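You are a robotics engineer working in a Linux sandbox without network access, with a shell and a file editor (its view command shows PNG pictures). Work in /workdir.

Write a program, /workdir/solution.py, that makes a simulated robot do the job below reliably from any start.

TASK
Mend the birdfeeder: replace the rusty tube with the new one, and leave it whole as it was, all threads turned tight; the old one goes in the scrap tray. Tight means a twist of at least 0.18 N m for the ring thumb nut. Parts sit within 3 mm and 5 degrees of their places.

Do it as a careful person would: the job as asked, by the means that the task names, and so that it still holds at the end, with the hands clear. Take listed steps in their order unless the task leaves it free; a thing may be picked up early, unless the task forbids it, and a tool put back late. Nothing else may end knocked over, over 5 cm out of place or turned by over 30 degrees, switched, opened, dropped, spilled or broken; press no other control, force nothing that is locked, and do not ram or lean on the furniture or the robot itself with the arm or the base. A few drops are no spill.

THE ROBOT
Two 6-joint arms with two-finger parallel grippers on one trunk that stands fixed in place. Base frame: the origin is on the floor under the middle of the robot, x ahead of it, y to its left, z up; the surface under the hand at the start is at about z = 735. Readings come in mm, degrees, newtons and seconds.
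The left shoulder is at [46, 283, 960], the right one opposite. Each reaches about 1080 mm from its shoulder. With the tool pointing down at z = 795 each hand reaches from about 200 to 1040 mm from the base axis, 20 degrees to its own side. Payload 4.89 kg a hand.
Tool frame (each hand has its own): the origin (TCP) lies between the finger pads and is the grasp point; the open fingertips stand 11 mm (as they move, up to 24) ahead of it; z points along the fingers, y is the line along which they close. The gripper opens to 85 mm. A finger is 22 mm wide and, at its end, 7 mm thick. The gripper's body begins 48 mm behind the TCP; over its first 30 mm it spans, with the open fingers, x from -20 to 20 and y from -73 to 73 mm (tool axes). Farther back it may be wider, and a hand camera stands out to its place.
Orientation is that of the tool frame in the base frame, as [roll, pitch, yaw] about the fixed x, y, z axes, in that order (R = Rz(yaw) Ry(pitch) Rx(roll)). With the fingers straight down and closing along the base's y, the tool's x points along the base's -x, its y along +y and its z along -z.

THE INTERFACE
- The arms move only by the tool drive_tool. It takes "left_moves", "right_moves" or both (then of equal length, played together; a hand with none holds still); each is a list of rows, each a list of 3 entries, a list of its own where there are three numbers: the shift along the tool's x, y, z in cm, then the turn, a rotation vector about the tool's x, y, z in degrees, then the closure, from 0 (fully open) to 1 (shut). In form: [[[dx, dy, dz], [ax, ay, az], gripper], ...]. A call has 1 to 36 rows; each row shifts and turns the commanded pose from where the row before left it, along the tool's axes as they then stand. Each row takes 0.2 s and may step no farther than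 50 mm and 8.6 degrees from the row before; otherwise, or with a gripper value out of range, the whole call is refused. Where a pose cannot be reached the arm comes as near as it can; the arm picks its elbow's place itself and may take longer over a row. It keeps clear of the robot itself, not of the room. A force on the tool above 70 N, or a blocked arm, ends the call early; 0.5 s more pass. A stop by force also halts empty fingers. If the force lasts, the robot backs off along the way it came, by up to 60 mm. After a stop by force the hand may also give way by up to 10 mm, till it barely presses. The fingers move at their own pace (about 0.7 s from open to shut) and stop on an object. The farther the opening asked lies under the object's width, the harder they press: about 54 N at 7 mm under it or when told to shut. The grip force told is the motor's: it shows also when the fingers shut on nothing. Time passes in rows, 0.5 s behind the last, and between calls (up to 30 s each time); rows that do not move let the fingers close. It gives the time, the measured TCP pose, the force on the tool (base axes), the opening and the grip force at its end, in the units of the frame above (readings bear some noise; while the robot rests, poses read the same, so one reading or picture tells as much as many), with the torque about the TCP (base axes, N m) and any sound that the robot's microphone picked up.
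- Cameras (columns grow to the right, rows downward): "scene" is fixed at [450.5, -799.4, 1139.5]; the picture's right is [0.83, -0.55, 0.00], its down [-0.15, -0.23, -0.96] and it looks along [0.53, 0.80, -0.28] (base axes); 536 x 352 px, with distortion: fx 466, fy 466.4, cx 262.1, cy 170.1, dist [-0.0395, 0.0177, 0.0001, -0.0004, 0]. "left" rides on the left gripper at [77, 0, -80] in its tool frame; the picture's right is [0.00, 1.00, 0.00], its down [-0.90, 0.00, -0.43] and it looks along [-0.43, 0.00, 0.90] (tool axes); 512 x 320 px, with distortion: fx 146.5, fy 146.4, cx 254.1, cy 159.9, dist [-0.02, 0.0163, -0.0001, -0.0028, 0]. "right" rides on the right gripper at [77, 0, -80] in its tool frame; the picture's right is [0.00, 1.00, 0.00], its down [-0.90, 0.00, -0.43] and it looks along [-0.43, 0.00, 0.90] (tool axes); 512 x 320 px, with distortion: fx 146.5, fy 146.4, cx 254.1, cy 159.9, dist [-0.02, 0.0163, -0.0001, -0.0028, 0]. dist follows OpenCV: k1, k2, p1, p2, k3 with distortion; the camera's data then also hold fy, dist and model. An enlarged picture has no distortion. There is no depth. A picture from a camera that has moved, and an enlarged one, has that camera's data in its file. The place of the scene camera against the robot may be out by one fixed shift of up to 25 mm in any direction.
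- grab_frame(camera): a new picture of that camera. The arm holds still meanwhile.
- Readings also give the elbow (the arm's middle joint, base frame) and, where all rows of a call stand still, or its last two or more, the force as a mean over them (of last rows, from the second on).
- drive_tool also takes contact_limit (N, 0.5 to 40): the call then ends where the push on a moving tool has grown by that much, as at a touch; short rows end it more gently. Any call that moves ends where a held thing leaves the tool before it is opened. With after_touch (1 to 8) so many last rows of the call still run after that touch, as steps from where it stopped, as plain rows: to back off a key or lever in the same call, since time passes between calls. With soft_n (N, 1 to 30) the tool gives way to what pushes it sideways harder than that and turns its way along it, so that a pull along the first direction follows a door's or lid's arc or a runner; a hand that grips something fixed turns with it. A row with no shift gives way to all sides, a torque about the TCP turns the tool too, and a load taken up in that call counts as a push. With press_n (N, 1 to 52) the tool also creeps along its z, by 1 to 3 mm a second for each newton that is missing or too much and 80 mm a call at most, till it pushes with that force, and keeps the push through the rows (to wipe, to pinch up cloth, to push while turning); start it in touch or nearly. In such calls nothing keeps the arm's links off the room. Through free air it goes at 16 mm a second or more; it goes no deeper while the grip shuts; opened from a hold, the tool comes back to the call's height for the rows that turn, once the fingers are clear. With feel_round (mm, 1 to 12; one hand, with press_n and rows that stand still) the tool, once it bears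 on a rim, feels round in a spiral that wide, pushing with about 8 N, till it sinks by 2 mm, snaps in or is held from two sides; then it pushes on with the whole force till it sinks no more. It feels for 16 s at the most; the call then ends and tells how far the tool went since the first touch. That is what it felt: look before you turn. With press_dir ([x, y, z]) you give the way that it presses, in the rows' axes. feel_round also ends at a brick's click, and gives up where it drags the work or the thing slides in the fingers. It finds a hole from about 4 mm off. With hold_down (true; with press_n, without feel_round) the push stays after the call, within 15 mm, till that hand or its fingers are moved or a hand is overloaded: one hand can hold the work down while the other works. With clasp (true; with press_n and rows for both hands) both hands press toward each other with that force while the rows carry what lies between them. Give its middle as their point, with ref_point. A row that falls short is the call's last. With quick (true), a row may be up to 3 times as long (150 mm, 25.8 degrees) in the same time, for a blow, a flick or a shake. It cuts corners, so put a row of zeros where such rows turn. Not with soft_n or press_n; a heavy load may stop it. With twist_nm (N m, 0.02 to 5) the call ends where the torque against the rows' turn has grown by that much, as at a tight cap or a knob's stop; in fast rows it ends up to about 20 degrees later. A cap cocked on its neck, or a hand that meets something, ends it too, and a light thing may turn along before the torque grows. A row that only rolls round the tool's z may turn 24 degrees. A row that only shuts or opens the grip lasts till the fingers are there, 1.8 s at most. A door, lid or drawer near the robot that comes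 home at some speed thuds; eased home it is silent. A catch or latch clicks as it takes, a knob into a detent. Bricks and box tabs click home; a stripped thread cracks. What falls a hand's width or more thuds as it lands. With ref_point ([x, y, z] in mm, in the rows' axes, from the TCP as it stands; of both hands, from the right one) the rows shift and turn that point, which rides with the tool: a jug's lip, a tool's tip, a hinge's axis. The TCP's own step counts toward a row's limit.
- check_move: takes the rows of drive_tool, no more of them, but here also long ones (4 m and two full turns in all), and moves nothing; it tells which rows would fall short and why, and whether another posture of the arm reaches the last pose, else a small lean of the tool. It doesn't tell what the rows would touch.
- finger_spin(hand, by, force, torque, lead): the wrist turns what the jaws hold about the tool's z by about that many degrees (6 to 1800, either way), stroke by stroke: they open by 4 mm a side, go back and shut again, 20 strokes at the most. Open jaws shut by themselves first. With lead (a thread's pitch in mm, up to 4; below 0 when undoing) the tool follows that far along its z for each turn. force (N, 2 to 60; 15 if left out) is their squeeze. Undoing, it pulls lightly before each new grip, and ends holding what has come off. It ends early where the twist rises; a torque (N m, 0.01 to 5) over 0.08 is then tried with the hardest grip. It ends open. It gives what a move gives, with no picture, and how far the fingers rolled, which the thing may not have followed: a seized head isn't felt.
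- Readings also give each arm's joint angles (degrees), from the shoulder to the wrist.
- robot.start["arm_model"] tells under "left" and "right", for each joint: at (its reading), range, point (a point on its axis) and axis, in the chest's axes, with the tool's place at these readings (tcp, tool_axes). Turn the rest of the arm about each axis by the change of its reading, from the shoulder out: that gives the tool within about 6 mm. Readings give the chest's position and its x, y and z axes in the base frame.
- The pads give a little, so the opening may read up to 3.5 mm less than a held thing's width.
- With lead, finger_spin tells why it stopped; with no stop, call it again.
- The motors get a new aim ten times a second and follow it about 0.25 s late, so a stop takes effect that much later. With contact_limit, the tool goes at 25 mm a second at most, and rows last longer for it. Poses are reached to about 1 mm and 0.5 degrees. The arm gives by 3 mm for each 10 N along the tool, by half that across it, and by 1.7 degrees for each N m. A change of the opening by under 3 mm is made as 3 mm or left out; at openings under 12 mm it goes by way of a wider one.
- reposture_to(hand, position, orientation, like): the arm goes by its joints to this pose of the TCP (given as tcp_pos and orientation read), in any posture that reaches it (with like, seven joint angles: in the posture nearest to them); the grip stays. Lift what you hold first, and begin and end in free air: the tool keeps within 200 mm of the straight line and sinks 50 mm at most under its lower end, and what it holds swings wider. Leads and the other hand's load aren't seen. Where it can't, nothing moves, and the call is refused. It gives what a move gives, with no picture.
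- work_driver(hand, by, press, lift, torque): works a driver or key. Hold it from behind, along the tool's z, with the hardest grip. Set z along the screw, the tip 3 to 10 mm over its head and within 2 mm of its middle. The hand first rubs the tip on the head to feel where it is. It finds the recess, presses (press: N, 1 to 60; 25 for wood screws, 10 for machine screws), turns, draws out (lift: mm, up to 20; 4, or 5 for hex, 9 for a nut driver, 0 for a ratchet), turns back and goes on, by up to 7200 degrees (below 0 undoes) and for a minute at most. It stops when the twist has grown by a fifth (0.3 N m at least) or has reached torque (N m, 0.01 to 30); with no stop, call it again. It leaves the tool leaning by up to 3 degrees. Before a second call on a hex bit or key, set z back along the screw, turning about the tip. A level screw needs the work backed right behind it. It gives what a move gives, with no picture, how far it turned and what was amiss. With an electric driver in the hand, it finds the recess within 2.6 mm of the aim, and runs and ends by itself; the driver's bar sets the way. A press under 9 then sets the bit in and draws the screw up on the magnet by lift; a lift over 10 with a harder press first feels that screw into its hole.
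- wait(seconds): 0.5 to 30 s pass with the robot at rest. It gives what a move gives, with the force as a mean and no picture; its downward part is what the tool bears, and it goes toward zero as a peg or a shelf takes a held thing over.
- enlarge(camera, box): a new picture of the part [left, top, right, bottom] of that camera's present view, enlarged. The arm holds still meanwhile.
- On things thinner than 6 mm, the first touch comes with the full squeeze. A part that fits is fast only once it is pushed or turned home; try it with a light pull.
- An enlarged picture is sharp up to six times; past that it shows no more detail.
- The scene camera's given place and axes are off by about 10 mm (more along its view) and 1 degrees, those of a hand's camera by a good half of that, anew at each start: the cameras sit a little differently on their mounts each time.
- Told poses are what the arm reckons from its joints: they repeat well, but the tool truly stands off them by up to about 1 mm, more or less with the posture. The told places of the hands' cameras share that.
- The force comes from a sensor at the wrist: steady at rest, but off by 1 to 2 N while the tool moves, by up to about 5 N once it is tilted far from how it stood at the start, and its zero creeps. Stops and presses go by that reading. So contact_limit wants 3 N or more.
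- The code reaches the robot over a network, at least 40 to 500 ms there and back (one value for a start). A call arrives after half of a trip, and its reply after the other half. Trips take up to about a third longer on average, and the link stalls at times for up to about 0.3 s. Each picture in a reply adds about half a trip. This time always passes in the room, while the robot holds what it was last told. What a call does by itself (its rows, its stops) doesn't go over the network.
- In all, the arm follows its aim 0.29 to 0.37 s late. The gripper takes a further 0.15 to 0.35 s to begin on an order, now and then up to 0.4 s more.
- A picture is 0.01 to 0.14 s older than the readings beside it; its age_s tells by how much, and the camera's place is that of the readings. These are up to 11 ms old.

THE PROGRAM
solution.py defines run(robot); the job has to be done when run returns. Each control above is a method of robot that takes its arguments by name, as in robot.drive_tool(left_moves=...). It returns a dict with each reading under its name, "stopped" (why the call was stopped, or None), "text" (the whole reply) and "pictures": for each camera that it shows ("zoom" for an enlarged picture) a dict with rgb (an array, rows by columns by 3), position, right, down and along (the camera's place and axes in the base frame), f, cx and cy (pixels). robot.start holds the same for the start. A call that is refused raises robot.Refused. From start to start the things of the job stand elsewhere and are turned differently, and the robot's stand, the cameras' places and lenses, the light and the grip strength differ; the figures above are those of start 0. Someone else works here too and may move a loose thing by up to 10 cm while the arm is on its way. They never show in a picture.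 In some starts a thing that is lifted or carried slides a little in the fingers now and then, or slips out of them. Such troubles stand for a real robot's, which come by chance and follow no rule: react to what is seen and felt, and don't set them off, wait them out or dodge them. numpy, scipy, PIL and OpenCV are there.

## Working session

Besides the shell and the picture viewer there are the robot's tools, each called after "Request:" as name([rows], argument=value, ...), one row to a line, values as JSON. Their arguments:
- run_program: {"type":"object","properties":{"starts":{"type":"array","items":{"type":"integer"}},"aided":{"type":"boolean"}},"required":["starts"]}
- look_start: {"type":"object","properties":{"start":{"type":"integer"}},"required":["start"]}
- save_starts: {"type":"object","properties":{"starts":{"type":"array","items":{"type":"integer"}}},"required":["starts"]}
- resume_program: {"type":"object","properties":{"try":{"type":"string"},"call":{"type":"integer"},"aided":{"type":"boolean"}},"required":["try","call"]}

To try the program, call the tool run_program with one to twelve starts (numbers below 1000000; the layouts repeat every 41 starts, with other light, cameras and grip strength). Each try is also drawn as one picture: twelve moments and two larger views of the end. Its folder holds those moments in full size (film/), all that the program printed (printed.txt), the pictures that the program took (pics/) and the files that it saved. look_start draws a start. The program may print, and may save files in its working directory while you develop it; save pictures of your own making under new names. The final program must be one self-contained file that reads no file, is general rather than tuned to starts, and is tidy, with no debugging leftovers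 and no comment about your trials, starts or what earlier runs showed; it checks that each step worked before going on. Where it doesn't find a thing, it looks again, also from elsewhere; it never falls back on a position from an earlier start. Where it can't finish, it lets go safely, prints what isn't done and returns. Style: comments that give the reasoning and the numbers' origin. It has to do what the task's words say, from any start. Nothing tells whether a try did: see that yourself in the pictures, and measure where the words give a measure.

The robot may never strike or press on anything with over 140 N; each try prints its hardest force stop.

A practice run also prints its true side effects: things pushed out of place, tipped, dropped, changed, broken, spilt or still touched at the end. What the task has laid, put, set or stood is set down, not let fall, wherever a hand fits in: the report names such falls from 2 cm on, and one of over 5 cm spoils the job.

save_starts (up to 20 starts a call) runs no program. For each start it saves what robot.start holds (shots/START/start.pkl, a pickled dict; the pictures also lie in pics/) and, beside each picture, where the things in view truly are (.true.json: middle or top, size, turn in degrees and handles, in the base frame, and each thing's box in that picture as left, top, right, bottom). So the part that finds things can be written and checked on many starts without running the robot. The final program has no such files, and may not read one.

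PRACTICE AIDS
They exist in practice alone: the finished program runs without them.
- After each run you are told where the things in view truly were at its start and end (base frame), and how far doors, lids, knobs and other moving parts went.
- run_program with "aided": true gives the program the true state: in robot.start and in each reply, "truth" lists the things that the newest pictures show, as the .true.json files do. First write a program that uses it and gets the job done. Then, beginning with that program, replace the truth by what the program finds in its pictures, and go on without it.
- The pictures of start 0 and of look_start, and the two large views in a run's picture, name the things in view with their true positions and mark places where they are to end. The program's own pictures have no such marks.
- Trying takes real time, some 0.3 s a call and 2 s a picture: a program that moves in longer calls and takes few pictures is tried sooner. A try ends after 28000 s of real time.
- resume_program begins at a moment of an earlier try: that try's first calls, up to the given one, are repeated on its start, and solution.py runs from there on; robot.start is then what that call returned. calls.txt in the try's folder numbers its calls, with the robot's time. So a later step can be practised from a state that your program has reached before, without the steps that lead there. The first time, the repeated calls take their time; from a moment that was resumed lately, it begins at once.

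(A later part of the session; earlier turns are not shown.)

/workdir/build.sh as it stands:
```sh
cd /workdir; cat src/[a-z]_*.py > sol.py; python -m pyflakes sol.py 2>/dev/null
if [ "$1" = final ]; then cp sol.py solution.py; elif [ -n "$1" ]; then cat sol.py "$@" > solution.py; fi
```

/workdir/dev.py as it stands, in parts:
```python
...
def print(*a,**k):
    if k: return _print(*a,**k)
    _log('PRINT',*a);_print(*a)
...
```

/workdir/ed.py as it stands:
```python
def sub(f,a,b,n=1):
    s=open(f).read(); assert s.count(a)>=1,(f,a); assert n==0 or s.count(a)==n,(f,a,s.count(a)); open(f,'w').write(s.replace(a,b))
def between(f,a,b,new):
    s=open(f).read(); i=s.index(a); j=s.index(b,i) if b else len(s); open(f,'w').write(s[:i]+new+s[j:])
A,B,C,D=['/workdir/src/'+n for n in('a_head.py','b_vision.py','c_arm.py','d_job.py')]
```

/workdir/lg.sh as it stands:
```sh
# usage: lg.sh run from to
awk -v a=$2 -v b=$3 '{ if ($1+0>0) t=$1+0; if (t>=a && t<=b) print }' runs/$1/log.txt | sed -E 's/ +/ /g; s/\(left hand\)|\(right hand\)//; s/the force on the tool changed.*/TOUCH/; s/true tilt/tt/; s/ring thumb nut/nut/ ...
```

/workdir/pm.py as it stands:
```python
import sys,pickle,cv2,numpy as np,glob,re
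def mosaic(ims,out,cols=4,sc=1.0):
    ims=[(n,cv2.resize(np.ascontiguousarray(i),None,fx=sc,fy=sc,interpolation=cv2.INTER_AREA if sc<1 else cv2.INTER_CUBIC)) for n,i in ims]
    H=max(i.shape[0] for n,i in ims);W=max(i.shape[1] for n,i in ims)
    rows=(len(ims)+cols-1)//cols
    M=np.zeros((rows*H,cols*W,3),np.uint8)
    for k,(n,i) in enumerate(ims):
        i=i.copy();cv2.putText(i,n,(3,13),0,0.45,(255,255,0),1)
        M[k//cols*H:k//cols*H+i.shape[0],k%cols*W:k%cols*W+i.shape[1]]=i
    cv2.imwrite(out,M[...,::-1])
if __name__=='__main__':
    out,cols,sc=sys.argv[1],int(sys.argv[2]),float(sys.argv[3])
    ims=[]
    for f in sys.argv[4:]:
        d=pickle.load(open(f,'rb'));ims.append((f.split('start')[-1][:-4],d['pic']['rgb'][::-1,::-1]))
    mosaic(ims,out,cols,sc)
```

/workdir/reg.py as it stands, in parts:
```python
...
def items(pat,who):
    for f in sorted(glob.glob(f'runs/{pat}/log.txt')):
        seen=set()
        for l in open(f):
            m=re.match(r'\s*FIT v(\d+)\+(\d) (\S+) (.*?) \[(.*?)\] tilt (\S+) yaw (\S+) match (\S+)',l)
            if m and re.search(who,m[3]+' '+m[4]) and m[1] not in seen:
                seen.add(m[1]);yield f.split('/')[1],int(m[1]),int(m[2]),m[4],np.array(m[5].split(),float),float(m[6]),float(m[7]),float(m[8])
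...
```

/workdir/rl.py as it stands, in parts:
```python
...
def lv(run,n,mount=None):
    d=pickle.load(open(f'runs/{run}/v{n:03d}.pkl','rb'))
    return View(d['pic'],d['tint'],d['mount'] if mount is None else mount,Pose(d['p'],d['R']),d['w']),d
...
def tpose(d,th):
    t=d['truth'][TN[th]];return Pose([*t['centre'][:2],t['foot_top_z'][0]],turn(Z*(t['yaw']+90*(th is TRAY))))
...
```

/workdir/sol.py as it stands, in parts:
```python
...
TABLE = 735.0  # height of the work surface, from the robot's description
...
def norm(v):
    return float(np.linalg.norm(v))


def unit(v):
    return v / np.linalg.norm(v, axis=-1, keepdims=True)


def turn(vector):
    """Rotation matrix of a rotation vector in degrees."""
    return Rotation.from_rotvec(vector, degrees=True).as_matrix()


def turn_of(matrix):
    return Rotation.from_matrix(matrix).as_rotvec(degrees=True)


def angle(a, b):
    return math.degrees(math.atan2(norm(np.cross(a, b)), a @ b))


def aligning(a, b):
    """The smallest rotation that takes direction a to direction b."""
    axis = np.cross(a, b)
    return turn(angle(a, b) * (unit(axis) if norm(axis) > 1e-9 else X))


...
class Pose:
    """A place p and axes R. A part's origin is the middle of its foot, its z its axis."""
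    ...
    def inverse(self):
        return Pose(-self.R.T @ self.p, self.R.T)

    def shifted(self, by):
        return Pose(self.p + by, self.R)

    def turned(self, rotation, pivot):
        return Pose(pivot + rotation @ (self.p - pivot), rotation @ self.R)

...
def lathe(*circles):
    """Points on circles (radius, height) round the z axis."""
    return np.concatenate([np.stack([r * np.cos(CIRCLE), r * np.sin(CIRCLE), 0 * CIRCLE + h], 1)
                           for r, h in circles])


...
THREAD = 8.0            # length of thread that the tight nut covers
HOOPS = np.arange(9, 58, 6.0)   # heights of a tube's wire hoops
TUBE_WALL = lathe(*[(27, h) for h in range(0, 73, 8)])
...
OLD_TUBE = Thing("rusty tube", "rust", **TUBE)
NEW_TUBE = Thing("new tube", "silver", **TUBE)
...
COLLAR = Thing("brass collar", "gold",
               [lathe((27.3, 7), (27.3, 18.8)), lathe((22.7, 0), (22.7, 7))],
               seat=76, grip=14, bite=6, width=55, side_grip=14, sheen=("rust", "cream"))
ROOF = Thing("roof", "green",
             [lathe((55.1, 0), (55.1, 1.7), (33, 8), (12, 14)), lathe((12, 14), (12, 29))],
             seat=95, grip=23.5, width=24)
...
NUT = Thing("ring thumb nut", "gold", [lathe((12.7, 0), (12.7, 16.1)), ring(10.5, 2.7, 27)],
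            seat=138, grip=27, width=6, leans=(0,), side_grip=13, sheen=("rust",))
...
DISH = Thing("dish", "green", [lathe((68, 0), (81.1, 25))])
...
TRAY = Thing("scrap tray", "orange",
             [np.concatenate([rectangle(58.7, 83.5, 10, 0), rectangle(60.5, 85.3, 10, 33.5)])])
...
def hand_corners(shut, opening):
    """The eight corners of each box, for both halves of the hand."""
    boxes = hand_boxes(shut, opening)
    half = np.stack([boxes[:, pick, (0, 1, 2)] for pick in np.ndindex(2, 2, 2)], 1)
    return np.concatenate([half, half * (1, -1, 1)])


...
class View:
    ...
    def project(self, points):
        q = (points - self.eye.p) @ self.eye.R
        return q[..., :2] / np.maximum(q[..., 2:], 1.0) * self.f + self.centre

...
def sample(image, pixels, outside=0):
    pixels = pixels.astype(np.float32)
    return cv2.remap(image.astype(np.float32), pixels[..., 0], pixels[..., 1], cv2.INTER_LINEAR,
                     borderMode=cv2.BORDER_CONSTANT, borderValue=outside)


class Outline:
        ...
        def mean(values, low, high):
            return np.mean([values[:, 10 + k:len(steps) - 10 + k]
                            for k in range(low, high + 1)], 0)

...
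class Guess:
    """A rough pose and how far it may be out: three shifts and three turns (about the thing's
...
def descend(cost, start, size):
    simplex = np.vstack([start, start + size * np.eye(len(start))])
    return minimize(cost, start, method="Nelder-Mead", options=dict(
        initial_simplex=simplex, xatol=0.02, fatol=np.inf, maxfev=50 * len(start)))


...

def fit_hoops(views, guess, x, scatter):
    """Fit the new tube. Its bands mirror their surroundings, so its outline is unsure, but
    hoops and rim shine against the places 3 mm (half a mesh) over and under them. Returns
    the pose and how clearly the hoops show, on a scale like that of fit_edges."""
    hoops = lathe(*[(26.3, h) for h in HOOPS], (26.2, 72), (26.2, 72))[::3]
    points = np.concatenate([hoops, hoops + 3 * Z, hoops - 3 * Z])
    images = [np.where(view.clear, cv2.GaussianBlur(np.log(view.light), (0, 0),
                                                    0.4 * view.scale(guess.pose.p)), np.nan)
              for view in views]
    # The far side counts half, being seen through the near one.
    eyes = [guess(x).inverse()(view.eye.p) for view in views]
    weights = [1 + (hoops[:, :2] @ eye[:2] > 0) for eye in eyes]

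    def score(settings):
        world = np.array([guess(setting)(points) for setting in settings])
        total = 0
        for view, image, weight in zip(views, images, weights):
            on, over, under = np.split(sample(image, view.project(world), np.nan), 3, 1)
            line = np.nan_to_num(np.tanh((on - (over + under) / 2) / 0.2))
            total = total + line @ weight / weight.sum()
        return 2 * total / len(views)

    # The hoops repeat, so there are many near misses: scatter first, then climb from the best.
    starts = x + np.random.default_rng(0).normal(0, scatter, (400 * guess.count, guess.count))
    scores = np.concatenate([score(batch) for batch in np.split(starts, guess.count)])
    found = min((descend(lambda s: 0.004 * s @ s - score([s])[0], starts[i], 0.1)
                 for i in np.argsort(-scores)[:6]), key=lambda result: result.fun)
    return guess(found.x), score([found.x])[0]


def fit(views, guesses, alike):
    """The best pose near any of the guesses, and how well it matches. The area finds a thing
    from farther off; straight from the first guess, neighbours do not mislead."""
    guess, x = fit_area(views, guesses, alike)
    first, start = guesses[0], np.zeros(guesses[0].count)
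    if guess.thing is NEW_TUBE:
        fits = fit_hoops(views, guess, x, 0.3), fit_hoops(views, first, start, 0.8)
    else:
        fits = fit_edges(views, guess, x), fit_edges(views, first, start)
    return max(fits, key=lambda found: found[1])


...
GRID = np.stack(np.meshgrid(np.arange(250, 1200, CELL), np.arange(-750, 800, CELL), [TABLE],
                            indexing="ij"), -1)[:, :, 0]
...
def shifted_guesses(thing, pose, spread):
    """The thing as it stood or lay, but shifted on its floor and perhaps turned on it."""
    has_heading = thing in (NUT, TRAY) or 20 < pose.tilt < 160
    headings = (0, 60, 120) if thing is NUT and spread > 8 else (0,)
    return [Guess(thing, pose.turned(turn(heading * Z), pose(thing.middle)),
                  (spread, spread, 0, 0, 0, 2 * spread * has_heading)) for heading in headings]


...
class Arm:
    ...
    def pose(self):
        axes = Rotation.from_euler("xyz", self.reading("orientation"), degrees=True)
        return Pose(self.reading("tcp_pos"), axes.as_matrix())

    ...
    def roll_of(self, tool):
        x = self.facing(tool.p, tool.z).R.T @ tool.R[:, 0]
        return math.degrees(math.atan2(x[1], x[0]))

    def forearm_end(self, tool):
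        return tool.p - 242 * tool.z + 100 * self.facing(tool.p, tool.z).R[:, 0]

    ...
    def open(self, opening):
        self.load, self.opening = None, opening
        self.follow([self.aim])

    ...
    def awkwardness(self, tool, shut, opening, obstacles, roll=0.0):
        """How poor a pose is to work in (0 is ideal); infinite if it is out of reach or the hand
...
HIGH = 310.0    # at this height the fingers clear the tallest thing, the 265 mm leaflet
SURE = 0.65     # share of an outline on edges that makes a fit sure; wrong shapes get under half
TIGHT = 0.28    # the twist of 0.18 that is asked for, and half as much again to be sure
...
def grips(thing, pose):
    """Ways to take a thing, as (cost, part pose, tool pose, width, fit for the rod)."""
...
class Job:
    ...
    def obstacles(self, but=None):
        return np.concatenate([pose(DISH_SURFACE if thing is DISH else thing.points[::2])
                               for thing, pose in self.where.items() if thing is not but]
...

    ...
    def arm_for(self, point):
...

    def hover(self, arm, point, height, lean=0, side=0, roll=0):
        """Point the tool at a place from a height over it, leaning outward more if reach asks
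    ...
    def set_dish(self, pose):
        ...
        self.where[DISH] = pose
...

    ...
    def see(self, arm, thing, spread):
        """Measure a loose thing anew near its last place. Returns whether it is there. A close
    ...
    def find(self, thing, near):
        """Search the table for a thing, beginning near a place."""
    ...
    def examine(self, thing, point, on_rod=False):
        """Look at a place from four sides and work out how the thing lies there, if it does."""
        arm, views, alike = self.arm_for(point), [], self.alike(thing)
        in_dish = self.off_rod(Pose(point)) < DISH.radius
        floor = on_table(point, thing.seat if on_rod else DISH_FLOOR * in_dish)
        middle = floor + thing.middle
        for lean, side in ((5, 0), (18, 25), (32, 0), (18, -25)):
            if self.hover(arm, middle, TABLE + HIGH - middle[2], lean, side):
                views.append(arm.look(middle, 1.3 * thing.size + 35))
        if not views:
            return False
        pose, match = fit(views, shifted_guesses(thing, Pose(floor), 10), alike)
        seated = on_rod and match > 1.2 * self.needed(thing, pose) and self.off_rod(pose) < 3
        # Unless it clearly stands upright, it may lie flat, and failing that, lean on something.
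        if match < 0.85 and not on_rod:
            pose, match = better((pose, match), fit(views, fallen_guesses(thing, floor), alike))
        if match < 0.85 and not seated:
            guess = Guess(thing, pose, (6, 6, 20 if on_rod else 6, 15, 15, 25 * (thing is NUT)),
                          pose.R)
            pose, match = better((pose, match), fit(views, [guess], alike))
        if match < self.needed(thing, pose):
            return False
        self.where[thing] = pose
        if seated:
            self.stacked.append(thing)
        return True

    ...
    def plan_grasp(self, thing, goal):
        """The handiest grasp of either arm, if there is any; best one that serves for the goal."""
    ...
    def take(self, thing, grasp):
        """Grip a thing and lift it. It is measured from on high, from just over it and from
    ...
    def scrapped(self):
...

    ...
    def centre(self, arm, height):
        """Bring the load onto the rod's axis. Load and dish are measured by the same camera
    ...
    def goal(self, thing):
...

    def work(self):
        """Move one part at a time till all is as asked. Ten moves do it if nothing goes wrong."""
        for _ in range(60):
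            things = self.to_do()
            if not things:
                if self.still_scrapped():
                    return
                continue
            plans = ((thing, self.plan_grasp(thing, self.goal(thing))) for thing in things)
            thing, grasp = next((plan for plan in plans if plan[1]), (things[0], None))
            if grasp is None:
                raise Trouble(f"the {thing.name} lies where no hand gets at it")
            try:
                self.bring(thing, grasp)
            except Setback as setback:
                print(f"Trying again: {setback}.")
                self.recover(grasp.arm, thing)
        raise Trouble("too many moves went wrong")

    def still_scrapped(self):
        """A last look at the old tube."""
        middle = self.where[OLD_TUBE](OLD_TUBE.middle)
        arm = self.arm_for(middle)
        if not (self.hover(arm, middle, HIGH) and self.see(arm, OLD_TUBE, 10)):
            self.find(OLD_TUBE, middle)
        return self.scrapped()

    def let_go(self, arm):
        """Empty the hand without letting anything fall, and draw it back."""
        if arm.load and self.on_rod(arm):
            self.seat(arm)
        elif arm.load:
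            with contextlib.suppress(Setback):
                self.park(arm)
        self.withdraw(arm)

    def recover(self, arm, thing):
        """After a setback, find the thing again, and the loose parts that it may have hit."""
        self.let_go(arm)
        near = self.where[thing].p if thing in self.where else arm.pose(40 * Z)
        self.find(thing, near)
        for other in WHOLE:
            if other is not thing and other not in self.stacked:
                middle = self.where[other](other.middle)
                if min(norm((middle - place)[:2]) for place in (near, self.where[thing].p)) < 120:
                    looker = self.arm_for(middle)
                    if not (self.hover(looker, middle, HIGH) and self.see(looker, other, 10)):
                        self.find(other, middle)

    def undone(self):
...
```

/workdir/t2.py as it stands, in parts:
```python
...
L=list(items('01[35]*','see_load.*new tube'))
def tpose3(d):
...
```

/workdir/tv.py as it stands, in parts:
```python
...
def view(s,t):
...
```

```bash
cd /workdir; python - <<'E'
from ed import *
between(B,'def fit_hoops','def fit(views','''def mesh_score(view, pose):
    """A function that tells how well poses near a given one explain the new tube in a view.
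    The tube mirrors its surroundings, so its outline is unsure. But its hoops and rim shine
    against the places half a mesh over and under them, and its bands are smooth between
    sharp borders."""
    hoops = lathe(*[(26.6, h) for h in HOOPS], (26.4, 72), (26.4, 72))[::3]
    borders = lathe(*[(27, h) for h in (9, 11, 61, 63, 72, 72)])[::3]
    bands = lathe(*[(27, h) for h in (2, 4.5, 7, 65, 67.5, 70)])[::3]
    points = np.concatenate([hoops, hoops + 3 * Z, hoops - 3 * Z])
    scale = view.scale(pose.p)
    light = cv2.GaussianBlur(np.log(view.light), (0, 0), 0.4 * scale)
    # Grain changes the light by a few percent a mm, a wire by far more than 15.
    rough = np.tanh(np.hypot(*np.gradient(light)) * scale / 0.15)
    light, rough = (np.where(view.clear, image, np.nan) for image in (light, rough))
    # Hoops on the far side are half hidden; on the near side they only shine when seen from
    # 17 degrees or more above. The bands count as far as they face the camera.
    eye = pose.inverse()(view.eye.p)
    steep = np.clip((unit(view.eye.p - pose(hoops))[:, 2] - 0.3) / 0.05, -1, 1)
    shine = 1 + (hoops[:, :2] @ eye[:2] > 0) * steep
    front = np.clip((unit(bands * (1, 1, 0)) * unit(eye - bands)).sum(1) - 0.3, 0, 1)

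    def score(poses):
        def values(image, points):
            return sample(image, view.project(np.array([pose(points) for pose in poses])), np.nan)

        on, over, under = np.split(values(light, points), 3, 1)
        lines = np.nan_to_num(np.tanh((on - (over + under) / 2) / 0.2)) @ shine / shine.sum()
        ends = np.nan_to_num(values(rough, borders) - values(rough, bands)) @ front
        return 1.3 * lines + ends / (front.sum() + 10)  # each gives about half of a full match

    return score


def fit_mesh(views, guess, x, scatter):
    """Refine a setting of the new tube. Returns the pose and the match, as fit_edges does."""
    scores = [mesh_score(view, guess(x)) for view in views]

    def match(settings):
        poses = [guess(setting) for setting in settings]
        return np.mean([score(poses) for score in scores], 0)

    # The hoops repeat, so there are many near misses: scatter first, then climb from the best.
    starts = x + np.random.default_rng(0).normal(0, scatter, (400 * guess.count, guess.count))
    matches = np.concatenate([match(batch) for batch in np.split(starts, guess.count)])
    found = min((descend(lambda s: 0.003 * s @ s - match([s])[0], starts[i], 0.1)
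                 for i in np.argsort(-matches)[:6]), key=lambda result: result.fun)
    return guess(found.x), match([found.x])[0]


''')
sub(B,'fit_hoops(views, guess, x, 0.3), fit_hoops(views, first, start, 0.8)','fit_mesh(views, guess, x, 0.3), fit_mesh(views, first, start, 0.8)')
sub(A,"HOOPS = np.arange(9, 58, 6.0)   # heights","HOOPS = np.arange(9.2, 58, 6)   # heights")
E
sh build.sh; cat > t3.py <<'E'
from t2 import *
def one(it):
    run,n,*_=it
    v,d=lv(run,n);t=tpose3(d);tool=Pose(d['p'],d['R']);rng=np.random.default_rng(n);out=[]
    for k in range(2):
        g=t.turned(turn(k*rng.uniform(-5,5)*tool.R[:,1]),t(57*Z)).shifted(tool.R@((1+3*k)*rng.uniform(-1,1,3)*[1,0,1]))
        F=[fit([v],[Guess(NEW_TUBE,g,s,tool.R)],[]) for s in [(1,.7,1,0,1,0),(4,.7,4,0,0,0),(4,.7,4,0,6,0)]]
        fw=unit(tool.z*[1,1,0])
        out.append([[(p.p-t.p)@fw,(p.p-t.p)[2],turn_of(aligning(t.z,p.z))@tool.R[:,1],m] for p,m in [(g,0)]+F])
    return out
def absent(it):
    run,n,k,th,p,tilt,yaw,m0=it
    vs=[lv(run,n+i)[0] for i in range(k+1)]
    return fit(vs,shifted_guesses(NEW_TUBE,Pose([*p[:2],TABLE]),10),[])[1],run,n,th
if __name__=='__main__':
    np.set_printoptions(precision=2,linewidth=200)
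    R=np.array(Pool(2).map(one,L))
    for k in (0,1):
        for j,nm in enumerate(['guess','steady','slid','turned']): print(k,nm,'med',np.median(R[:,k,j],0),'p90',np.percentile(abs(R[:,k,j]),90,0),'max',abs(R[:,k,j]).max(0),'minmatch',R[:,k,j,3].min().round(2))
    print('gain over steady',np.sort(R[:,0,2:,3].max(1)-R[:,0,1,3])[-6:])
    for i in np.argsort(-abs(R[:,1,3,2]))[:3]: print(L[i][:2],R[i,1].ravel())
    A=Pool(2).map(absent,list(items('015*','^see<take.*(collar|bead|nut|roof)'))[::7])
    print(sorted(A)[-4:])
E
export OMP_NUM_THREADS=1; time python t3.py; python reg.py '015*' '^see<.*new tube' '^exam.*new tube'
```

```text
0 guess med [ 0.07 -0.3   0.    0.  ] p90 [0.84 1.13 0.   0.  ] max [1.35 1.25 0.   0.  ] minmatch 0.0
0 steady med [-0.77  0.24  0.11  1.01] p90 [2.21 0.71 0.78 1.1 ] max [2.82 1.19 1.38 1.13] minmatch 0.79
0 slid med [-0.65  0.27  0.    0.99] p90 [2.19 0.67 0.   1.09] max [3.36 1.36 0.   1.14] minmatch 0.79
0 turned med [-0.9   0.23  0.27  1.01] p90 [2.42 1.03 1.26 1.1 ] max [3.26 3.15 5.39 1.16] minmatch 0.8
1 guess med [-1.56 -0.76  0.75  0.  ] p90 [5.87 4.47 4.54 0.  ] max [7.79 5.23 4.76 0.  ] minmatch 0.0
1 steady med [-0.66  0.39  0.17  0.97] p90 [2.57 4.45 5.74 1.08] max [4.95 8.06 7.56 1.13] minmatch 0.38
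1 slid med [-0.66  0.02  0.75  0.8 ] p90 [3.29 4.34 4.54 0.95] max [5.84 6.62 4.76 1.1 ] minmatch 0.61
1 turned med [-0.81  0.26  0.2   1.03] p90 [2.47 1.07 1.24 1.1 ] max [3.37 3.14 5.37 1.17] minmatch 0.8
gain over steady [0.   0.01 0.01 0.01 0.01 0.03]
('015_start8', 78) [-0.18  0.83 -1.28  0.   -0.41  0.14 -0.8   0.92 -0.49  0.4  -1.28  0.9  -0.17 -3.14  5.37  0.94]
('015_start0', 62) [-2.41 -4.58  1.93  0.   -3.84  4.39  7.56  0.47 -2.28  1.04  1.93  0.84 -2.23  1.22  1.56  0.85]
('013_start2', 68) [-5.86 -0.78  4.76  0.   -0.64 -0.14 -0.69  0.98  2.66 -6.62  4.76  0.9  -0.04 -0.16 -1.48  1.03]
[(np.float64(0.14408334820780122), '015_start5', 117, 'ring thumb nut'), (np.float64(0.18020560115518727), '015_start25', 33, 'ring thumb nut'), (np.float64(0.1918182215499492), '015_start10', 77, 'brass collar'), (np.float64(0.20472780319657896), '015_start31', 132, 'brass collar')]
^see<.*new tube 40 match old [0.14 0.54 1.12] new [0.08 0.79 1.02] err old [1.12 1.98 2.51] new [0.88 1.89 2.83]
  worst [('1', 56, np.float64(0.08)), ('5', 63, np.float64(0.1)), ('37', 59, np.float64(0.1)), ('11', 60, np.float64(0.11)), ('1', 70, np.float64(0.87))]
^exam.*new tube 24 match old [0.06 0.06 0.81] new [0.06 0.07 0.6 ] err old [  0.78 233.27 367.4 ] new [  0.85 234.68 369.47]
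  worst [('5', 65, np.float64(0.06)), ('11', 20, np.float64(0.06)), ('5', 20, np.float64(0.07)), ('10', 20, np.float64(0.08)), ('37', 20, np.float64(0.09))]
real	1m5.610s
user	1m51.497s
sys	0m6.513s
```

```bash
cd /workdir; cat > t4.py <<'E'
from t2 import *
def one(run):
    F=list(items(run,'.'));out=[]
    for i,f in enumerate(F):
        pass
    tk=list(items(run,'^see<take.*new tube'));ld=list(items(run,'^see_load<centre.*new tube'))
    for it in ld[:3]:
        n=it[1];last=[t for t in tk if t[1]<n][-1]
        v,d=lv(run,last[1]);p,m=fit([v],shifted_guesses(NEW_TUBE,Pose(last[4]),4),[])
        held=Pose(d['p'],d['R']).inverse()@p;held=Pose(held.p*(1,0,1),held.R)
        v,d=lv(run,n);tool=Pose(d['p'],d['R']);t=tpose3(d);g=tool@held;fw=unit(tool.z*[1,1,0])
        vd,dd=lv(run,n-1);td=tpose(dd,DISH);pd,_=fit([vd],shifted_guesses(DISH,td,4),[]);ed=pd.p-td.p
        st=fit([v],[Guess(NEW_TUBE,g,(1,.7,1,0,1,0),tool.R)],[])[0]
        out.append([int(run.split('start')[1]),n,ed@fw,*[(q.p-t.p-ed)@a for q in(g,st) for a in(fw,tool.R[:,1],Z)]])
    return out
if __name__=='__main__':
    R=np.array(sum(Pool(2).map(one,sorted({l[0] for l in L})),[]));print(R);print(R.mean(0),R.std(0))
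E
export OMP_NUM_THREADS=1; python t4.py; grep -h "examine.*new tube" runs/015_start*/log.txt | awk '{print $2,$3,$(NF-9),$(NF-8)}' | head -0
```

```text
[[ 1.  80.  -1.   0.3  1.3 -0.1 -0.9  1.   0.5]
 [ 1.  82.  -1.   0.7  0.8 -0.8 -0.7  0.6  0.3]
 [ 2.  68.  -0.5  1.9  0.6  0.1  0.4  0.  -0.2]
 [ 2.  70.  -0.7  1.6  0.4  0.3 -0.1 -0.3  0.6]
 [ 0.  60.   0.5 -0.1 -0.3  0.1 -0.4 -0.3  0.4]
 [ 0.  62.   0.4 -0.2 -0.  -0.1 -0.3 -0.3  0.2]
 [ 0.  64.   0.2  0.5 -0.3  0.4  0.5 -0.2  0.2]
 [ 1.  72.  -1.2  0.3 -0.5  0.2 -0.  -0.2  0.1]
 [ 1.  74.  -0.7 -0.3  0.6 -0.1 -0.4  0.6  0.5]
 [10.  71.  -1.   0.5 -1.1  0.4  0.3 -0.8  0.5]
 [10.  73.  -0.7  0.1 -1.2  0.1 -0.4 -0.7  0.1]
 [11.  77.  -0.1 -0.6  0.4  0.3  0.1  0.9  0.1]
 [11.  79.  -0.1 -0.5  0.2  0.  -0.5  0.1  0.3]
 [12.  61.   0.1  2.  -0.7 -0.6  0.2  0.   0.4]
 [17.  60.   0.5  0.2 -0.8 -0.1 -0.7 -0.5  0.8]
 [17.  62.   0.4  0.5  0.2 -0.1 -1.   0.1  0.7]
 [25.  68.   1.   0.2 -0.8  0.  -0.9  0.1  0. ]
 [25.  70.   0.6  0.6 -0.7 -0.3 -0.5 -0.6  0.6]
 [ 3.  61.   0.3 -0.  -0.7  0.2 -0.6  0.3  0.2]
 [ 3.  63.   0.1  0.6  0.2  0.8  0.3 -0.1  0.4]
 [31.  67.  -2.1 -0.9  0.1  0.5 -0.9 -0.4  0.6]
 [31.  69.  -1.9 -1.2  0.9 -0.2 -0.5  0.7 -0.6]
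 [31.  71.  -2.3 -0.6  1.  -0.2 -1.   1.   0.3]
 [37.  75.   1.6 -2.3  0.4  0.2 -1.4  1.1  0.6]
 [37.  77.   1.7 -1.4  0.6  0.6 -1.5  0.5  1.1]
 [ 5.  83.  -1.  -0.6  1.1 -0.4 -1.3  1.4 -0.2]
 [ 5.  85.  -0.9 -1.3 -0.2 -0.2 -1.6 -0.   0.5]
 [ 8.  66.  -0.3 -1.9  0.2  0.8 -1.9 -0.5  1. ]
 [ 8.  68.  -0.3 -1.9  0.6 -0.1 -1.3 -0.2 -0. ]
 [ 8.  70.  -0.6 -1.1  0.4  0.2 -0.9 -0.5  0.3]]
[11.8 70.3 -0.3 -0.2  0.1  0.1 -0.6  0.1  0.3] [11.8  7.   0.9  1.   0.7  0.4  0.6  0.6  0.3]
```

```bash
cd /workdir; python - <<'E'
from ed import *
sub(B,'''    hoops = lathe(*[(26.6, h) for h in HOOPS], (26.4, 72), (26.4, 72))[::3]
''','''    eye = pose.inverse()(view.eye.p)
    # What shines is the side of a wire toward the camera, 0.6 mm off its middle.
    hoops = lathe(*[(26.5, h) for h in (*HOOPS, 72, 72)])[::3] + 0.6 * unit(eye * (1, 1, 0))
''')
sub(B,'''    eye = pose.inverse()(view.eye.p)
    steep =''','''    steep =''')
E
sh build.sh; export OMP_NUM_THREADS=1; python t4.py | tail -1; cat > t.py <<'E'
from reg import *
def one(it):
    run,n,k,th,p,tilt,yaw,m0=it
    vs=[lv(run,n+i) for i in range(k+1)];d=vs[-1][1];t=tpose(d,NEW_TUBE)
    if norm(p-t.p)>5 and k: return None
    t=Pose(t.p*(1,1,0)+p*(0,0,1));sp=10 if k else 6
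    q,m=fit([v for v,_ in vs],shifted_guesses(NEW_TUBE,t.shifted([2,1,0]),sp),[])
    fw=unit((t.p-vs[0][0].eye.p)*[1,1,0])
    return [(q.p-t.p)@fw,m,*([mesh_score(v,q)([q])[0] for v,_ in vs]+[0]*3)[:4]]
if __name__=='__main__':
    np.set_printoptions(precision=2)
    for who in ('^see<take.*new tube','^exam.*new tube','^check.*new tube'):
        R=np.array([r for r in Pool(2).map(one,list(items('015*',who))) if r]);print(who,len(R),R.mean(0),R.std(0)[:2],R.min(0))
E
python t.py
```

```text
[11.8 70.3 -0.3  0.1  0.1  0.1 -0.4  0.   0.4] [11.8  7.   0.9  1.   0.7  0.4  0.6  0.5  0.3]
^see<take.*new tube 36 [-0.19  1.05  1.03  0.    0.    0.  ] [1.06 0.13] [-2.38  0.83  0.79  0.    0.    0.  ]
^exam.*new tube 17 [0.26 0.61 0.14 0.71 0.91 0.66] [0.63 0.06] [-0.77  0.52  0.08  0.56  0.72  0.58]
^check.*new tube 11 [-0.67  1.12  1.12  0.    0.    0.  ] [1.06 0.03] [-2.36  1.05  1.05  0.    0.    0.  ]
```

```bash
cd /workdir; python - <<'E'
from ed import *
sub(D,'''        for lean, side in ((5, 0), (18, 25), (32, 0), (18, -25)):
''','''        for lean, side in ((SLANT if thing.mesh else 5, 0), (18, 25), (35, 0), (18, -25)):
''')
sub(D,'''SURE = 0.65 ''','''SLANT = 22      # lean for looking at a tube; from straight above its hoops hide each other
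SURE = 0.65 ''')
between(D,'''    def still_scrapped(self):''','''    def let_go''','''    def confirm(self, thing):
        """Look whether a loose thing is where it was left, and if not, find it."""
        middle = self.where[thing](thing.middle)
        arm = self.arm_for(middle)
        if not (self.hover(arm, middle, HIGH, SLANT * thing.mesh) and self.see(arm, thing, 10)):
            self.find(thing, middle)

''')
sub(D,'''                if self.still_scrapped():
''','''                self.confirm(OLD_TUBE)
                if self.scrapped():
''')
sub(D,'''                    looker = self.arm_for(middle)
                    if not (self.hover(looker, middle, HIGH) and self.see(looker, other, 10)):
                        self.find(other, middle)
''','''                    self.confirm(other)
''')
E
sh build.sh; sh lg.sh 015_start37 300 430; cat > fk.py <<'E'
from rl import *
class Stub:
    start=pickle.load(open('shots/0/start.pkl','rb'))
    class Refused(Exception): pass
def mkjob(F=(750,0),stacked=(),parts={}):
    j=Job(Stub());j.stacked=list(stacked);j.where[TRAY]=Pose([F[0]+25,F[1]-290,TABLE]);j.set_dish(Pose([*F,TABLE]));j.where.update(parts)
    for a in j.arms: a.room=500
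    j.free[:]=(GRID[...,0]>F[0]-345)&(GRID[...,0]<F[0]+120)&(abs(GRID[...,1]-F[1])<600)
    return j
E
ls shots | head -30
```

```text
 302.5 r travel<set_down<park n8 [621.5 -197.3 933.4] [179.7 0.3 -175.3] F [0.2 -0.1 -0.8] Mz -0.01 w 24.2 47.8 j 4.0 
 303.9 r move<set_down<park n3 [623. -197.8 856.3] [179.7 0.3 -175.3] F [0.1 0.2 -0.7] Mz 0.01 w 24.2 48.0 j 3.9 
 FIT v50+0 see_load<set_down<park roof [622.8 -197.7 815.6] tilt 0.3 yaw -10 match 1.00 err [0.8 0.2 -0.9] tt 0 yaw -100.0
 FIT v50+0 see_load<set_down<park roof [622.8 -197.7 815.8] tilt 0.5 yaw -10 match 1.00 err [0.9 0.2 -0.7] tt 0 yaw -100.0
 305.3 r move<set_down<park n1 [622.2 -198. 855.7] [-179.9 0.4 -174.8] F [0. 0.2 -1.2] Mz 0.0 w 24.2 47.8 j 3.6 
 310.3 r probe<set_down<park n24 [622.9 -197.6 775.1] [180. 0.4 -174.9] F [-0.6 -0.2 2.1] Mz 0.03 w 24.2 47.8 j 3.7 row 22 : TOUCH
 312.0 r open<release<set_down n1 [622.9 -197.6 775.2] [180. 0.4 -174.9] F [0. -0.2 1. ] Mz 0.01 w 46.0 0.0 j 3.7 
 313.4 r move<withdraw<set_down n3 [622.5 -197.6 820.5] [180. 0.4 -174.9] F [0. 0.3 0.3] Mz -0.01 w 46.0 0.0 j 3.7 
 FIT v51+0 see<set_down<park roof [622.6 -197.8 735. ] tilt 0.0 yaw -10 match 1.00 err [1.6 0.2 -0.5] tt 0 yaw -100.0
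 315.4 r move<rise<travel n3 [622.5 -197.6 907.3] [180. 0.4 -174.9] F [-0.2 0.1 0. ] Mz -0.01 w 77.2 0.2 j 3.7 
 317.8 r travel<take n8 [852. -50.2 906.9] [179.8 -0.2 -165.2] F [-0.5 0.2 -0.6] Mz 0.0 w 77.2 0.0 j 1.4 
 FIT v52+0 see_dish<take dish [852.2 -50.3 735. ] tilt 0.0 yaw 0 match 1.00 err [1.2 -0.3] tt 0 yaw -90.0
 319.2 r move<take n2 [852.3 -50.5 853.7] [-179.7 0. -165.3] F [-0.4 0.4 0.3] Mz 0.02 w 77.2 0.0 j 1.5 
 FIT v53+0 see_dish<take dish [851.9 -49.8 735. ] tilt 0.0 yaw 0 match 0.84 err [0.9 0.2] tt 0 yaw -90.0
 320.5 r move<settle<take n1 [852.3 -50.4 853.7] [-179.7 0. -165.2] F [0. 0.3 0.1] Mz 0.02 w 77.2 0.0 j 1.5 
 321.9 r probe<take n3 [852.1 -49.8 838.4] [179.9 -0.1 -164.9] F [-0.2 0.4 0.8] Mz 0.02 w 77.2 0.0 j 1.1 
 324.2 r close<take n1 [852.2 -50. 838.7] [179.9 -0.1 -164.9] F [0.3 0.3 1.1] Mz 0.02 w 54.2 46.6 j 1.1 
 326.2 r move<rise<take n6 [852.2 -49.8 920.3] [179.9 -0.1 -164.9] F [-0.2 0.3 -1. ] Mz -0.02 w 54.2 46.6 j 1.1 
 328.3 r travel<set_down<park n8 [692.3 2.8 921.5] [179.8 0. -172.2] F [-0.1 0.1 -0.1] Mz 0.0 w 0.0 12.6 j 15.8 row 6 : the held thing left the tool; the commanded pose is now the measured h
 330.1 r open<release<travel n1 [692.4 2.7 921.5] [179.7 -0.1 -172.2] F [-0.2 -0.3 -0.4] Mz 0.0 w 76.4 0.1 j 15.7 
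PRINT Trying again: the collar slipped from the fingers.
 331.7 r travel<hover<scan n4 [692.1 2.8 1045.3] [-180. 0.1 -156.4] F [-0.1 0.1 -0.1] Mz -0.01 w 76.4 0.0 j 0.0 
 333.3 r travel<hover<examine n2 [641.8 -20.9 1045.3] [-179.9 5. -156.4] F [-0.5 -0.2 0.5] Mz 0.01 w 76.4 0.0 j 0.0 
 335.3 r travel<hover<examine n5 [623.5 -181.6 1044.8] [150.3 7.1 178.7] F [-1.7 1.3 0.2] Mz -0.13 w 76.4 0.1 j -0.3 
 337.4 r travel<hover<examine n5 [493.6 -85.2 1045.4] [-179.8 32.3 -156.3] F [-2.6 -0.1 -1.3] Mz -0.05 w 76.4 0.0 j -0.1 
 339.4 r travel<hover<examine n5 [511.5 75.3 1045.4] [-150.7 8.2 -133.6] F [-1.7 -1. -0.9] Mz 0.13 w 76.4 0.0 j 0.0 
 FIT v55+3 examine<find<recover collar [669.8 -3.7 735. ] tilt 0.0 yaw 0 match 0.42 err [-2.2 -0.7 0.4] tt 180 yaw -109.0
 FIT v55+3 examine<find<recover collar [672.8 -2.1 753.8] tilt 180.0 yaw 0 match 0.87 err [0.8 0.9 0.4] tt 180 yaw -109.0
 342.4 r travel<hover<recover n7 [678.3 -57.1 1080.8] [179.7 -0.1 -160.3] F [-0.3 0.9 0.2] Mz 0.01 w 76.4 0.1 j -0.2 
 FIT v59+0 see<recover new tube [678.3 -57. 735. ] tilt 0.0 yaw 0 match 0.19 err [0.3 0. 0. ] tt 0 yaw 76.0
 343.9 r travel<hover<scan n2 [678.7 -57.1 1044.4] [179.8 -0.1 -160.2] F [0.1 0.1 0.4] Mz 0.02 w 76.4 0.2 j -0.2 
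 345.2 r travel<hover<examine n1 [675.8 -50.6 1045.1] [-180. 5.1 -159.7] F [-0.2 -0.2 -0.2] Mz 0.02 w 76.4 0.0 j -0.1 
 347.2 r travel<hover<examine n5 [650. -196.2 1044.7] [150.4 8.7 177.1] F [-1.6 1. 0.1] Mz -0.12 w 76.4 0.1 j 0.0 
 349.2 r travel<hover<examine n5 [537. -101.3 1044.9] [180. 31.8 -159.9] F [-2.6 0. -0.8] Mz -0.06 w 76.4 0.0 j 0.2 
 351.3 r travel<hover<examine n5 [561. 43.9 1044.7] [-150.6 9.2 -138.5] F [-2. -0.7 -0.8] Mz 0.13 w 76.4 0.0 j 0.0 
 FIT v61+3 examine<find<recover new tube [678.5 -56.6 735. ] tilt 0.0 yaw 0 match 0.85 err [0.5 0.4 0. ] tt 0 yaw 76.0
 FIT v61+3 examine<find<recover new tube [652.1 -62.9 762. ] tilt 90.0 yaw 103 match 0.15 err [9.1 2.2 -9. ] tt 0 yaw 76.0
 FIT v61+3 examine<find<recover new tube [678. -56.9 735.7] tilt 0.4 yaw -0 match 0.87 err [0.2 0.3 0.7] tt 0 yaw 76.0
 355.6 r travel<hover<recover n5 [714.4 41.5 1064.7] [-179.8 0.1 -154.4] F [0. 0. -0.1] Mz 0.01 w 76.4 0.1 j 0.0 
 FIT v65+0 see<recover nut [714.5 41. 735. ] tilt 0.0 yaw -151 match 0.81 err [0.5 1. 0.1] tt 0 yaw -150.0
 358.2 r travel<take n7 [823.3 -57.2 911.5] [179.9 34.8 -165. ] F [-3.2 0. -0.9] Mz -0.05 w 76.4 0.0 j 1.3 
 FIT v66+0 see_dish<take dish [852.8 -49.7 735. ] tilt 0.0 yaw 0 match 1.00 err [1.8 0.3] tt 0 yaw -90.0
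 359.7 r move<take n2 [823.3 -56.9 845.5] [179.9 35.1 -165.1] F [-2.9 -0.3 0.1] Mz -0.02 w 76.4 0.1 j 1.4 
 FIT v67+0 see_dish<take dish [853.1 -49.9 735. ] tilt 0.0 yaw 0 match 0.83 err [2.1 0.1] tt 0 yaw -90.0
 360.9 r move<settle<take n1 [823.7 -57.2 845.2] [179.9 35.1 -165.1] F [-2.8 0. -0.3] Mz -0.04 w 76.4 0.1 j 1.3 
 363.5 r probe<take n9 [848.8 -50.6 809.7] [179.9 35. -165.1] F [-2.8 -0.3 -0.5] Mz -0.02 w 76.4 0.1 j 1.3 
 365.8 r close<take n1 [848.7 -50.7 809.9] [179.9 35.1 -165.1] F [-3.1 -0.3 -0.5] Mz -0.02 w 53.0 46.9 j 1.3 
 368.6 r move<rise<take n10 [848.7 -50.7 957.2] [179.9 35. -165.1] F [-2.6 -0.1 -1.6] Mz -0.04 w 53.0 47.0 j 1.3 
 371.1 r travel<scrap n8 [870.3 -329.1 956.6] [-180. 34.8 175. ] F [-2.5 -0.1 -1.3] Mz 0.04 w 53.0 47.6 j 1.9 
 FIT v68+0 see<scrap scrap tray [876. -339.9 735. ] tilt 0.0 yaw -0 match 0.76 err [1. 0.1] tt 0 yaw -90.0
 372.4 r travel<set_down<scrap n1 [871.5 -339.6 957.2] [179.8 35.2 174.9] F [-2.3 -0.4 -1.3] Mz 0.06 w 53.0 47.1 j 1.2 
 373.8 r move<set_down<scrap n3 [872. -339.5 883. ] [179.8 35.3 174.9] F [-2.1 -0.5 -1.2] Mz 0.1 w 53.0 46.3 j 1.2 
 FIT v69+0 see_load<set_down<scrap rusty tube [877.1 -339.5 819. ] tilt 0.3 yaw -20 match 1.00 err [1.9 0.4 -0. ] tt 0 yaw -110.0
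 FIT v69+0 see_load<set_down<scrap rusty tube [877.5 -339.5 818.8] tilt 0.9 yaw -20 match 1.00 err [1.9 0.4 -0.2] tt 0 yaw -110.0
 375.2 r move<set_down<scrap n1 [872. -339.5 882.8] [-179.9 34.9 175.1] F [-2.2 -0.7 -1.3] Mz 0.11 w 53.0 46.8 j 1.2 
 380.3 r probe<set_down<scrap n24 [870.7 -340. 802.8] [-179.9 34.9 175.1] F [-2.6 -0.7 -0.3] Mz 0.1 w 53.0 46.9 j 1.1 row 22 : TOUCH
 382.0 r open<release<set_down n1 [870.7 -340. 802.9] [-179.9 34.9 175.1] F [-2.7 -0.3 -0.7] Mz 0.07 w 75.3 0.1 j 1.1 
 383.4 r move<withdraw<set_down n3 [844.7 -337. 839.5] [-179.9 35.1 175.1] F [-2.3 -0.6 -1.3] Mz 0.07 w 75.3 0.1 j 1.2 
 FIT v70+0 see<set_down<scrap rusty tube [874.4 -339.9 739. ] tilt 0.0 yaw -20 match 0.78 err [1.4 1.1 0. ] tt 0 yaw -109.0
 385.1 r move<rise<travel n3 [844.7 -337.1 911.5] [-179.9 35.1 175.1] F [-2.6 -0.4 -1.2] Mz 0.06 w 75.3 0.0 j 1.2 
 387.9 r travel<take n10 [649.5 -63.7 911.5] [-179.7 35.3 -164.9] F [-2.7 -0.2 -1.2] Mz -0.03 w 75.3 0.1 j 5.1 
 FIT v71+0 see<take new tube [678.8 -56.3 735. ] tilt 0.0 yaw 0 match 1.23 err [0.8 0.7 0. ] tt 0 yaw 76.0
 389.7 r move<take n3 [650.9 -63.4 834. ] [-179.8 35.3 -165. ] F [-2.9 -0.3 -0.8] Mz 0.0 w 75.3 0.0 j 5.1 
 FIT v72+0 see<take new tube [678.9 -56.7 735. ] tilt 0.0 yaw 0 match 1.28 err [0.9 0.3 0. ] tt 0 yaw 76.0
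 391.1 r move<settle<take n1 [649.8 -63.9 834.1] [179.6 35.1 -165.3] F [-2.5 -0.4 -0.8] Mz 0.01 w 75.3 0.1 j 5.2 
 393.7 r probe<take n9 [674.6 -57.9 798.5] [179.6 35.1 -165.3] F [-2.9 -0.4 -0.6] Mz 0.0 w 75.3 0.1 j 5.0 
 FIT v73+0 see<take new tube [679.3 -56.6 735. ] tilt 0.0 yaw 0 match 0.89 err [1.3 0.4 0. ] tt 0 yaw 76.0
 396.4 r close<take n1 [674.3 -58. 798.3] [-179.9 34.8 -165. ] F [-2.9 -0.1 -0.3] Mz -0.02 w 53.4 46.9 j 4.9 
 399.4 r move<rise<take n11 [674.9 -57.6 956.5] [-179.9 34.8 -165. ] F [-3.1 0. -1.7] Mz -0.05 w 53.4 47.5 j 4.9 
 401.2 r travel<put_on n5 [848.1 -51. 956.7] [-179.9 34.8 -165. ] F [-3. -0.3 -1.3] Mz -0.01 w 53.4 47.2 j 1.3 
 FIT v74+0 see_dish<centre<put_on dish [852.6 -49.8 735. ] tilt 0.0 yaw 0 match 1.00 err [1.6 0.2] tt 0 yaw -90.0
 FIT v75+0 see_load<centre<put_on new tube [853.6 -49.1 893.4] tilt 0.1 yaw 0 match 0.84 err [0.5 0.9 0.4] tt 0 yaw 76.0
 FIT v75+0 see_load<centre<put_on new tube [853.5 -49.2 893.5] tilt 0.1 yaw 0 match 0.84 err [0.4 0.8 0.5] tt 0 yaw 76.0
 403.3 r move<settle<centre n1 [848. -51.4 956.3] [-179.9 34.8 -165. ] F [-2.9 0. -1.4] Mz -0.04 w 53.4 47.5 j 1.2 
 404.3 r move<settle<centre n1 [848. -51.4 957.2] [-179.9 34.8 -165. ] F [-2.7 -0.1 -1.4] Mz -0.04 w 53.4 47.5 j 1.2 
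 405.3 r move<settle<centre n1 [847. -51.8 957.1] [-179.9 34.8 -165. ] F [-3.1 0.1 -1. ] Mz -0.07 w 53.4 47.4 j 1.2 
 411.3 r probe<lower<put_on n26 [845.9 -51.7 826.1] [-179.9 34.9 -165. ] F [-2.8 -0.1 -0.9] Mz -0.02 w 53.4 47.2 j 1.3 
 FIT v76+0 see_dish<centre<put_on dish [852.8 -49.8 735. ] tilt 0.0 yaw 0 match 1.00 err [1.8 0.2] tt 0 yaw -90.0
 FIT v77+0 see_load<centre<put_on new tube [850.7 -50.6 763.1] tilt 0.1 yaw -0 match 0.93 err [0.6 0.5 1.1] tt 0 yaw 76.0
 FIT v77+0 see_load<centre<put_on new tube [850.6 -50.6 763.1] tilt 0.1 yaw -0 match 0.93 err [0.5 0.4 1.1] tt 0 yaw 76.0
 413.3 r move<settle<centre n1 [846.9 -51.3 824.1] [-179.9 34.8 -165. ] F [-2.7 -0.2 -0.8] Mz 0.0 w 53.4 47.3 j 1.3 
 414.3 r move<settle<centre n1 [848. -50.8 824.8] [-179.9 34.8 -165. ] F [-3.2 -0.6 -0.9] Mz 0.02 w 53.4 47.2 j 1.3 
 417.2 r probe<lower<put_on n12 [847.4 -50.9 809.4] [-179.9 34.8 -165. ] F [-3. -0.4 0.2] Mz -0.01 w 53.4 47.4 j 1.3 row 11 : TOUCH
 418.6 r open<release<seat n1 [847.4 -50.9 809.4] [-179.9 34.8 -165. ] F [-3. -0.4 -0.4] Mz 0.02 w 75.3 0.0 j 1.3 
 420.0 r move<withdraw<put_on n3 [822.6 -57.9 846.3] [-179.9 34.9 -165. ] F [-2.7 -0.2 -0.7] Mz -0.03 w 75.3 0.0 j 1.3 
 FIT v78+0 see_dish<check_seat<put_on dish [852.6 -49.9 735. ] tilt 0.0 yaw 0 match 0.77 err [1.6 0.1] tt 0 yaw -90.0
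 FIT v79+0 check_seat<put_on new tube [851.6 -50.2 746.9] tilt 0.0 yaw 0 match 1.26 err [0.6 -0.2 0.9] tt 0 yaw 76.0
PRINT Stopped: the collar lies where no hand gets at it. Not done: put on the brass collar, put on the roof, put on the bead, put on the nut, tighten the nut.
 422.2 r move<withdraw<let_go n3 [797.8 -64.5 883.4] [-179.9 34.9 -165. ] F [-2.6 -0.2 -0.6] Mz -0.03 w 75.3 0.0 j 1.4 
 423.2 r move<rise<travel n1 [797.9 -64.5 912.1] [-179.9 34.8 -165. ] F [-3.2 -0.1 -1.1] Mz -0.05 w 75.3 0.0 j 1.3 
 427.0 r travel<retire n15 [419.9 -300.6 1119.9] [179.6 0.1 177.7] F [0.3 0.1 0. ] Mz 0.02 w 75.3 0.1 j -0.2 
0
1
10
11
12
13
14
15
16
17
18
19
2
20
21
22
23
24
25
26
27
28
29
3
30
31
32
33
34
35
```

```bash
cd /workdir; cat > t.py <<'E'
from fk import *
j=mkjob((851,-50),[NEW_TUBE],{COLLAR:Pose([672.8,-2.1,753.8],turn(180*X)),NUT:Pose([714,41,735]),ROOF:Pose([622,-197,735])})
W=list(grips(COLLAR,j.where[COLLAR]));print(len(W))
obs=j.obstacles(but=COLLAR)
for c,part,tool,w,f in W[:80:3]:
    print(round(c,2),tool.p,round(angle(tool.z,-Z)),[round(a.awkwardness(tool,w,77,obs),2) for a in j.arms],[round(a.roll_of(tool)) for a in j.arms],(tool(hand_corners(w,77)[[3,4,5,9,10,11]])[...,2].min()-TABLE).round(),(j.arms[0].forearm_end(tool)[2]-TABLE).round())
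print(j.plan_grasp(COLLAR,j.goal(COLLAR)))
E
python t.py
```

```text
0
None
```

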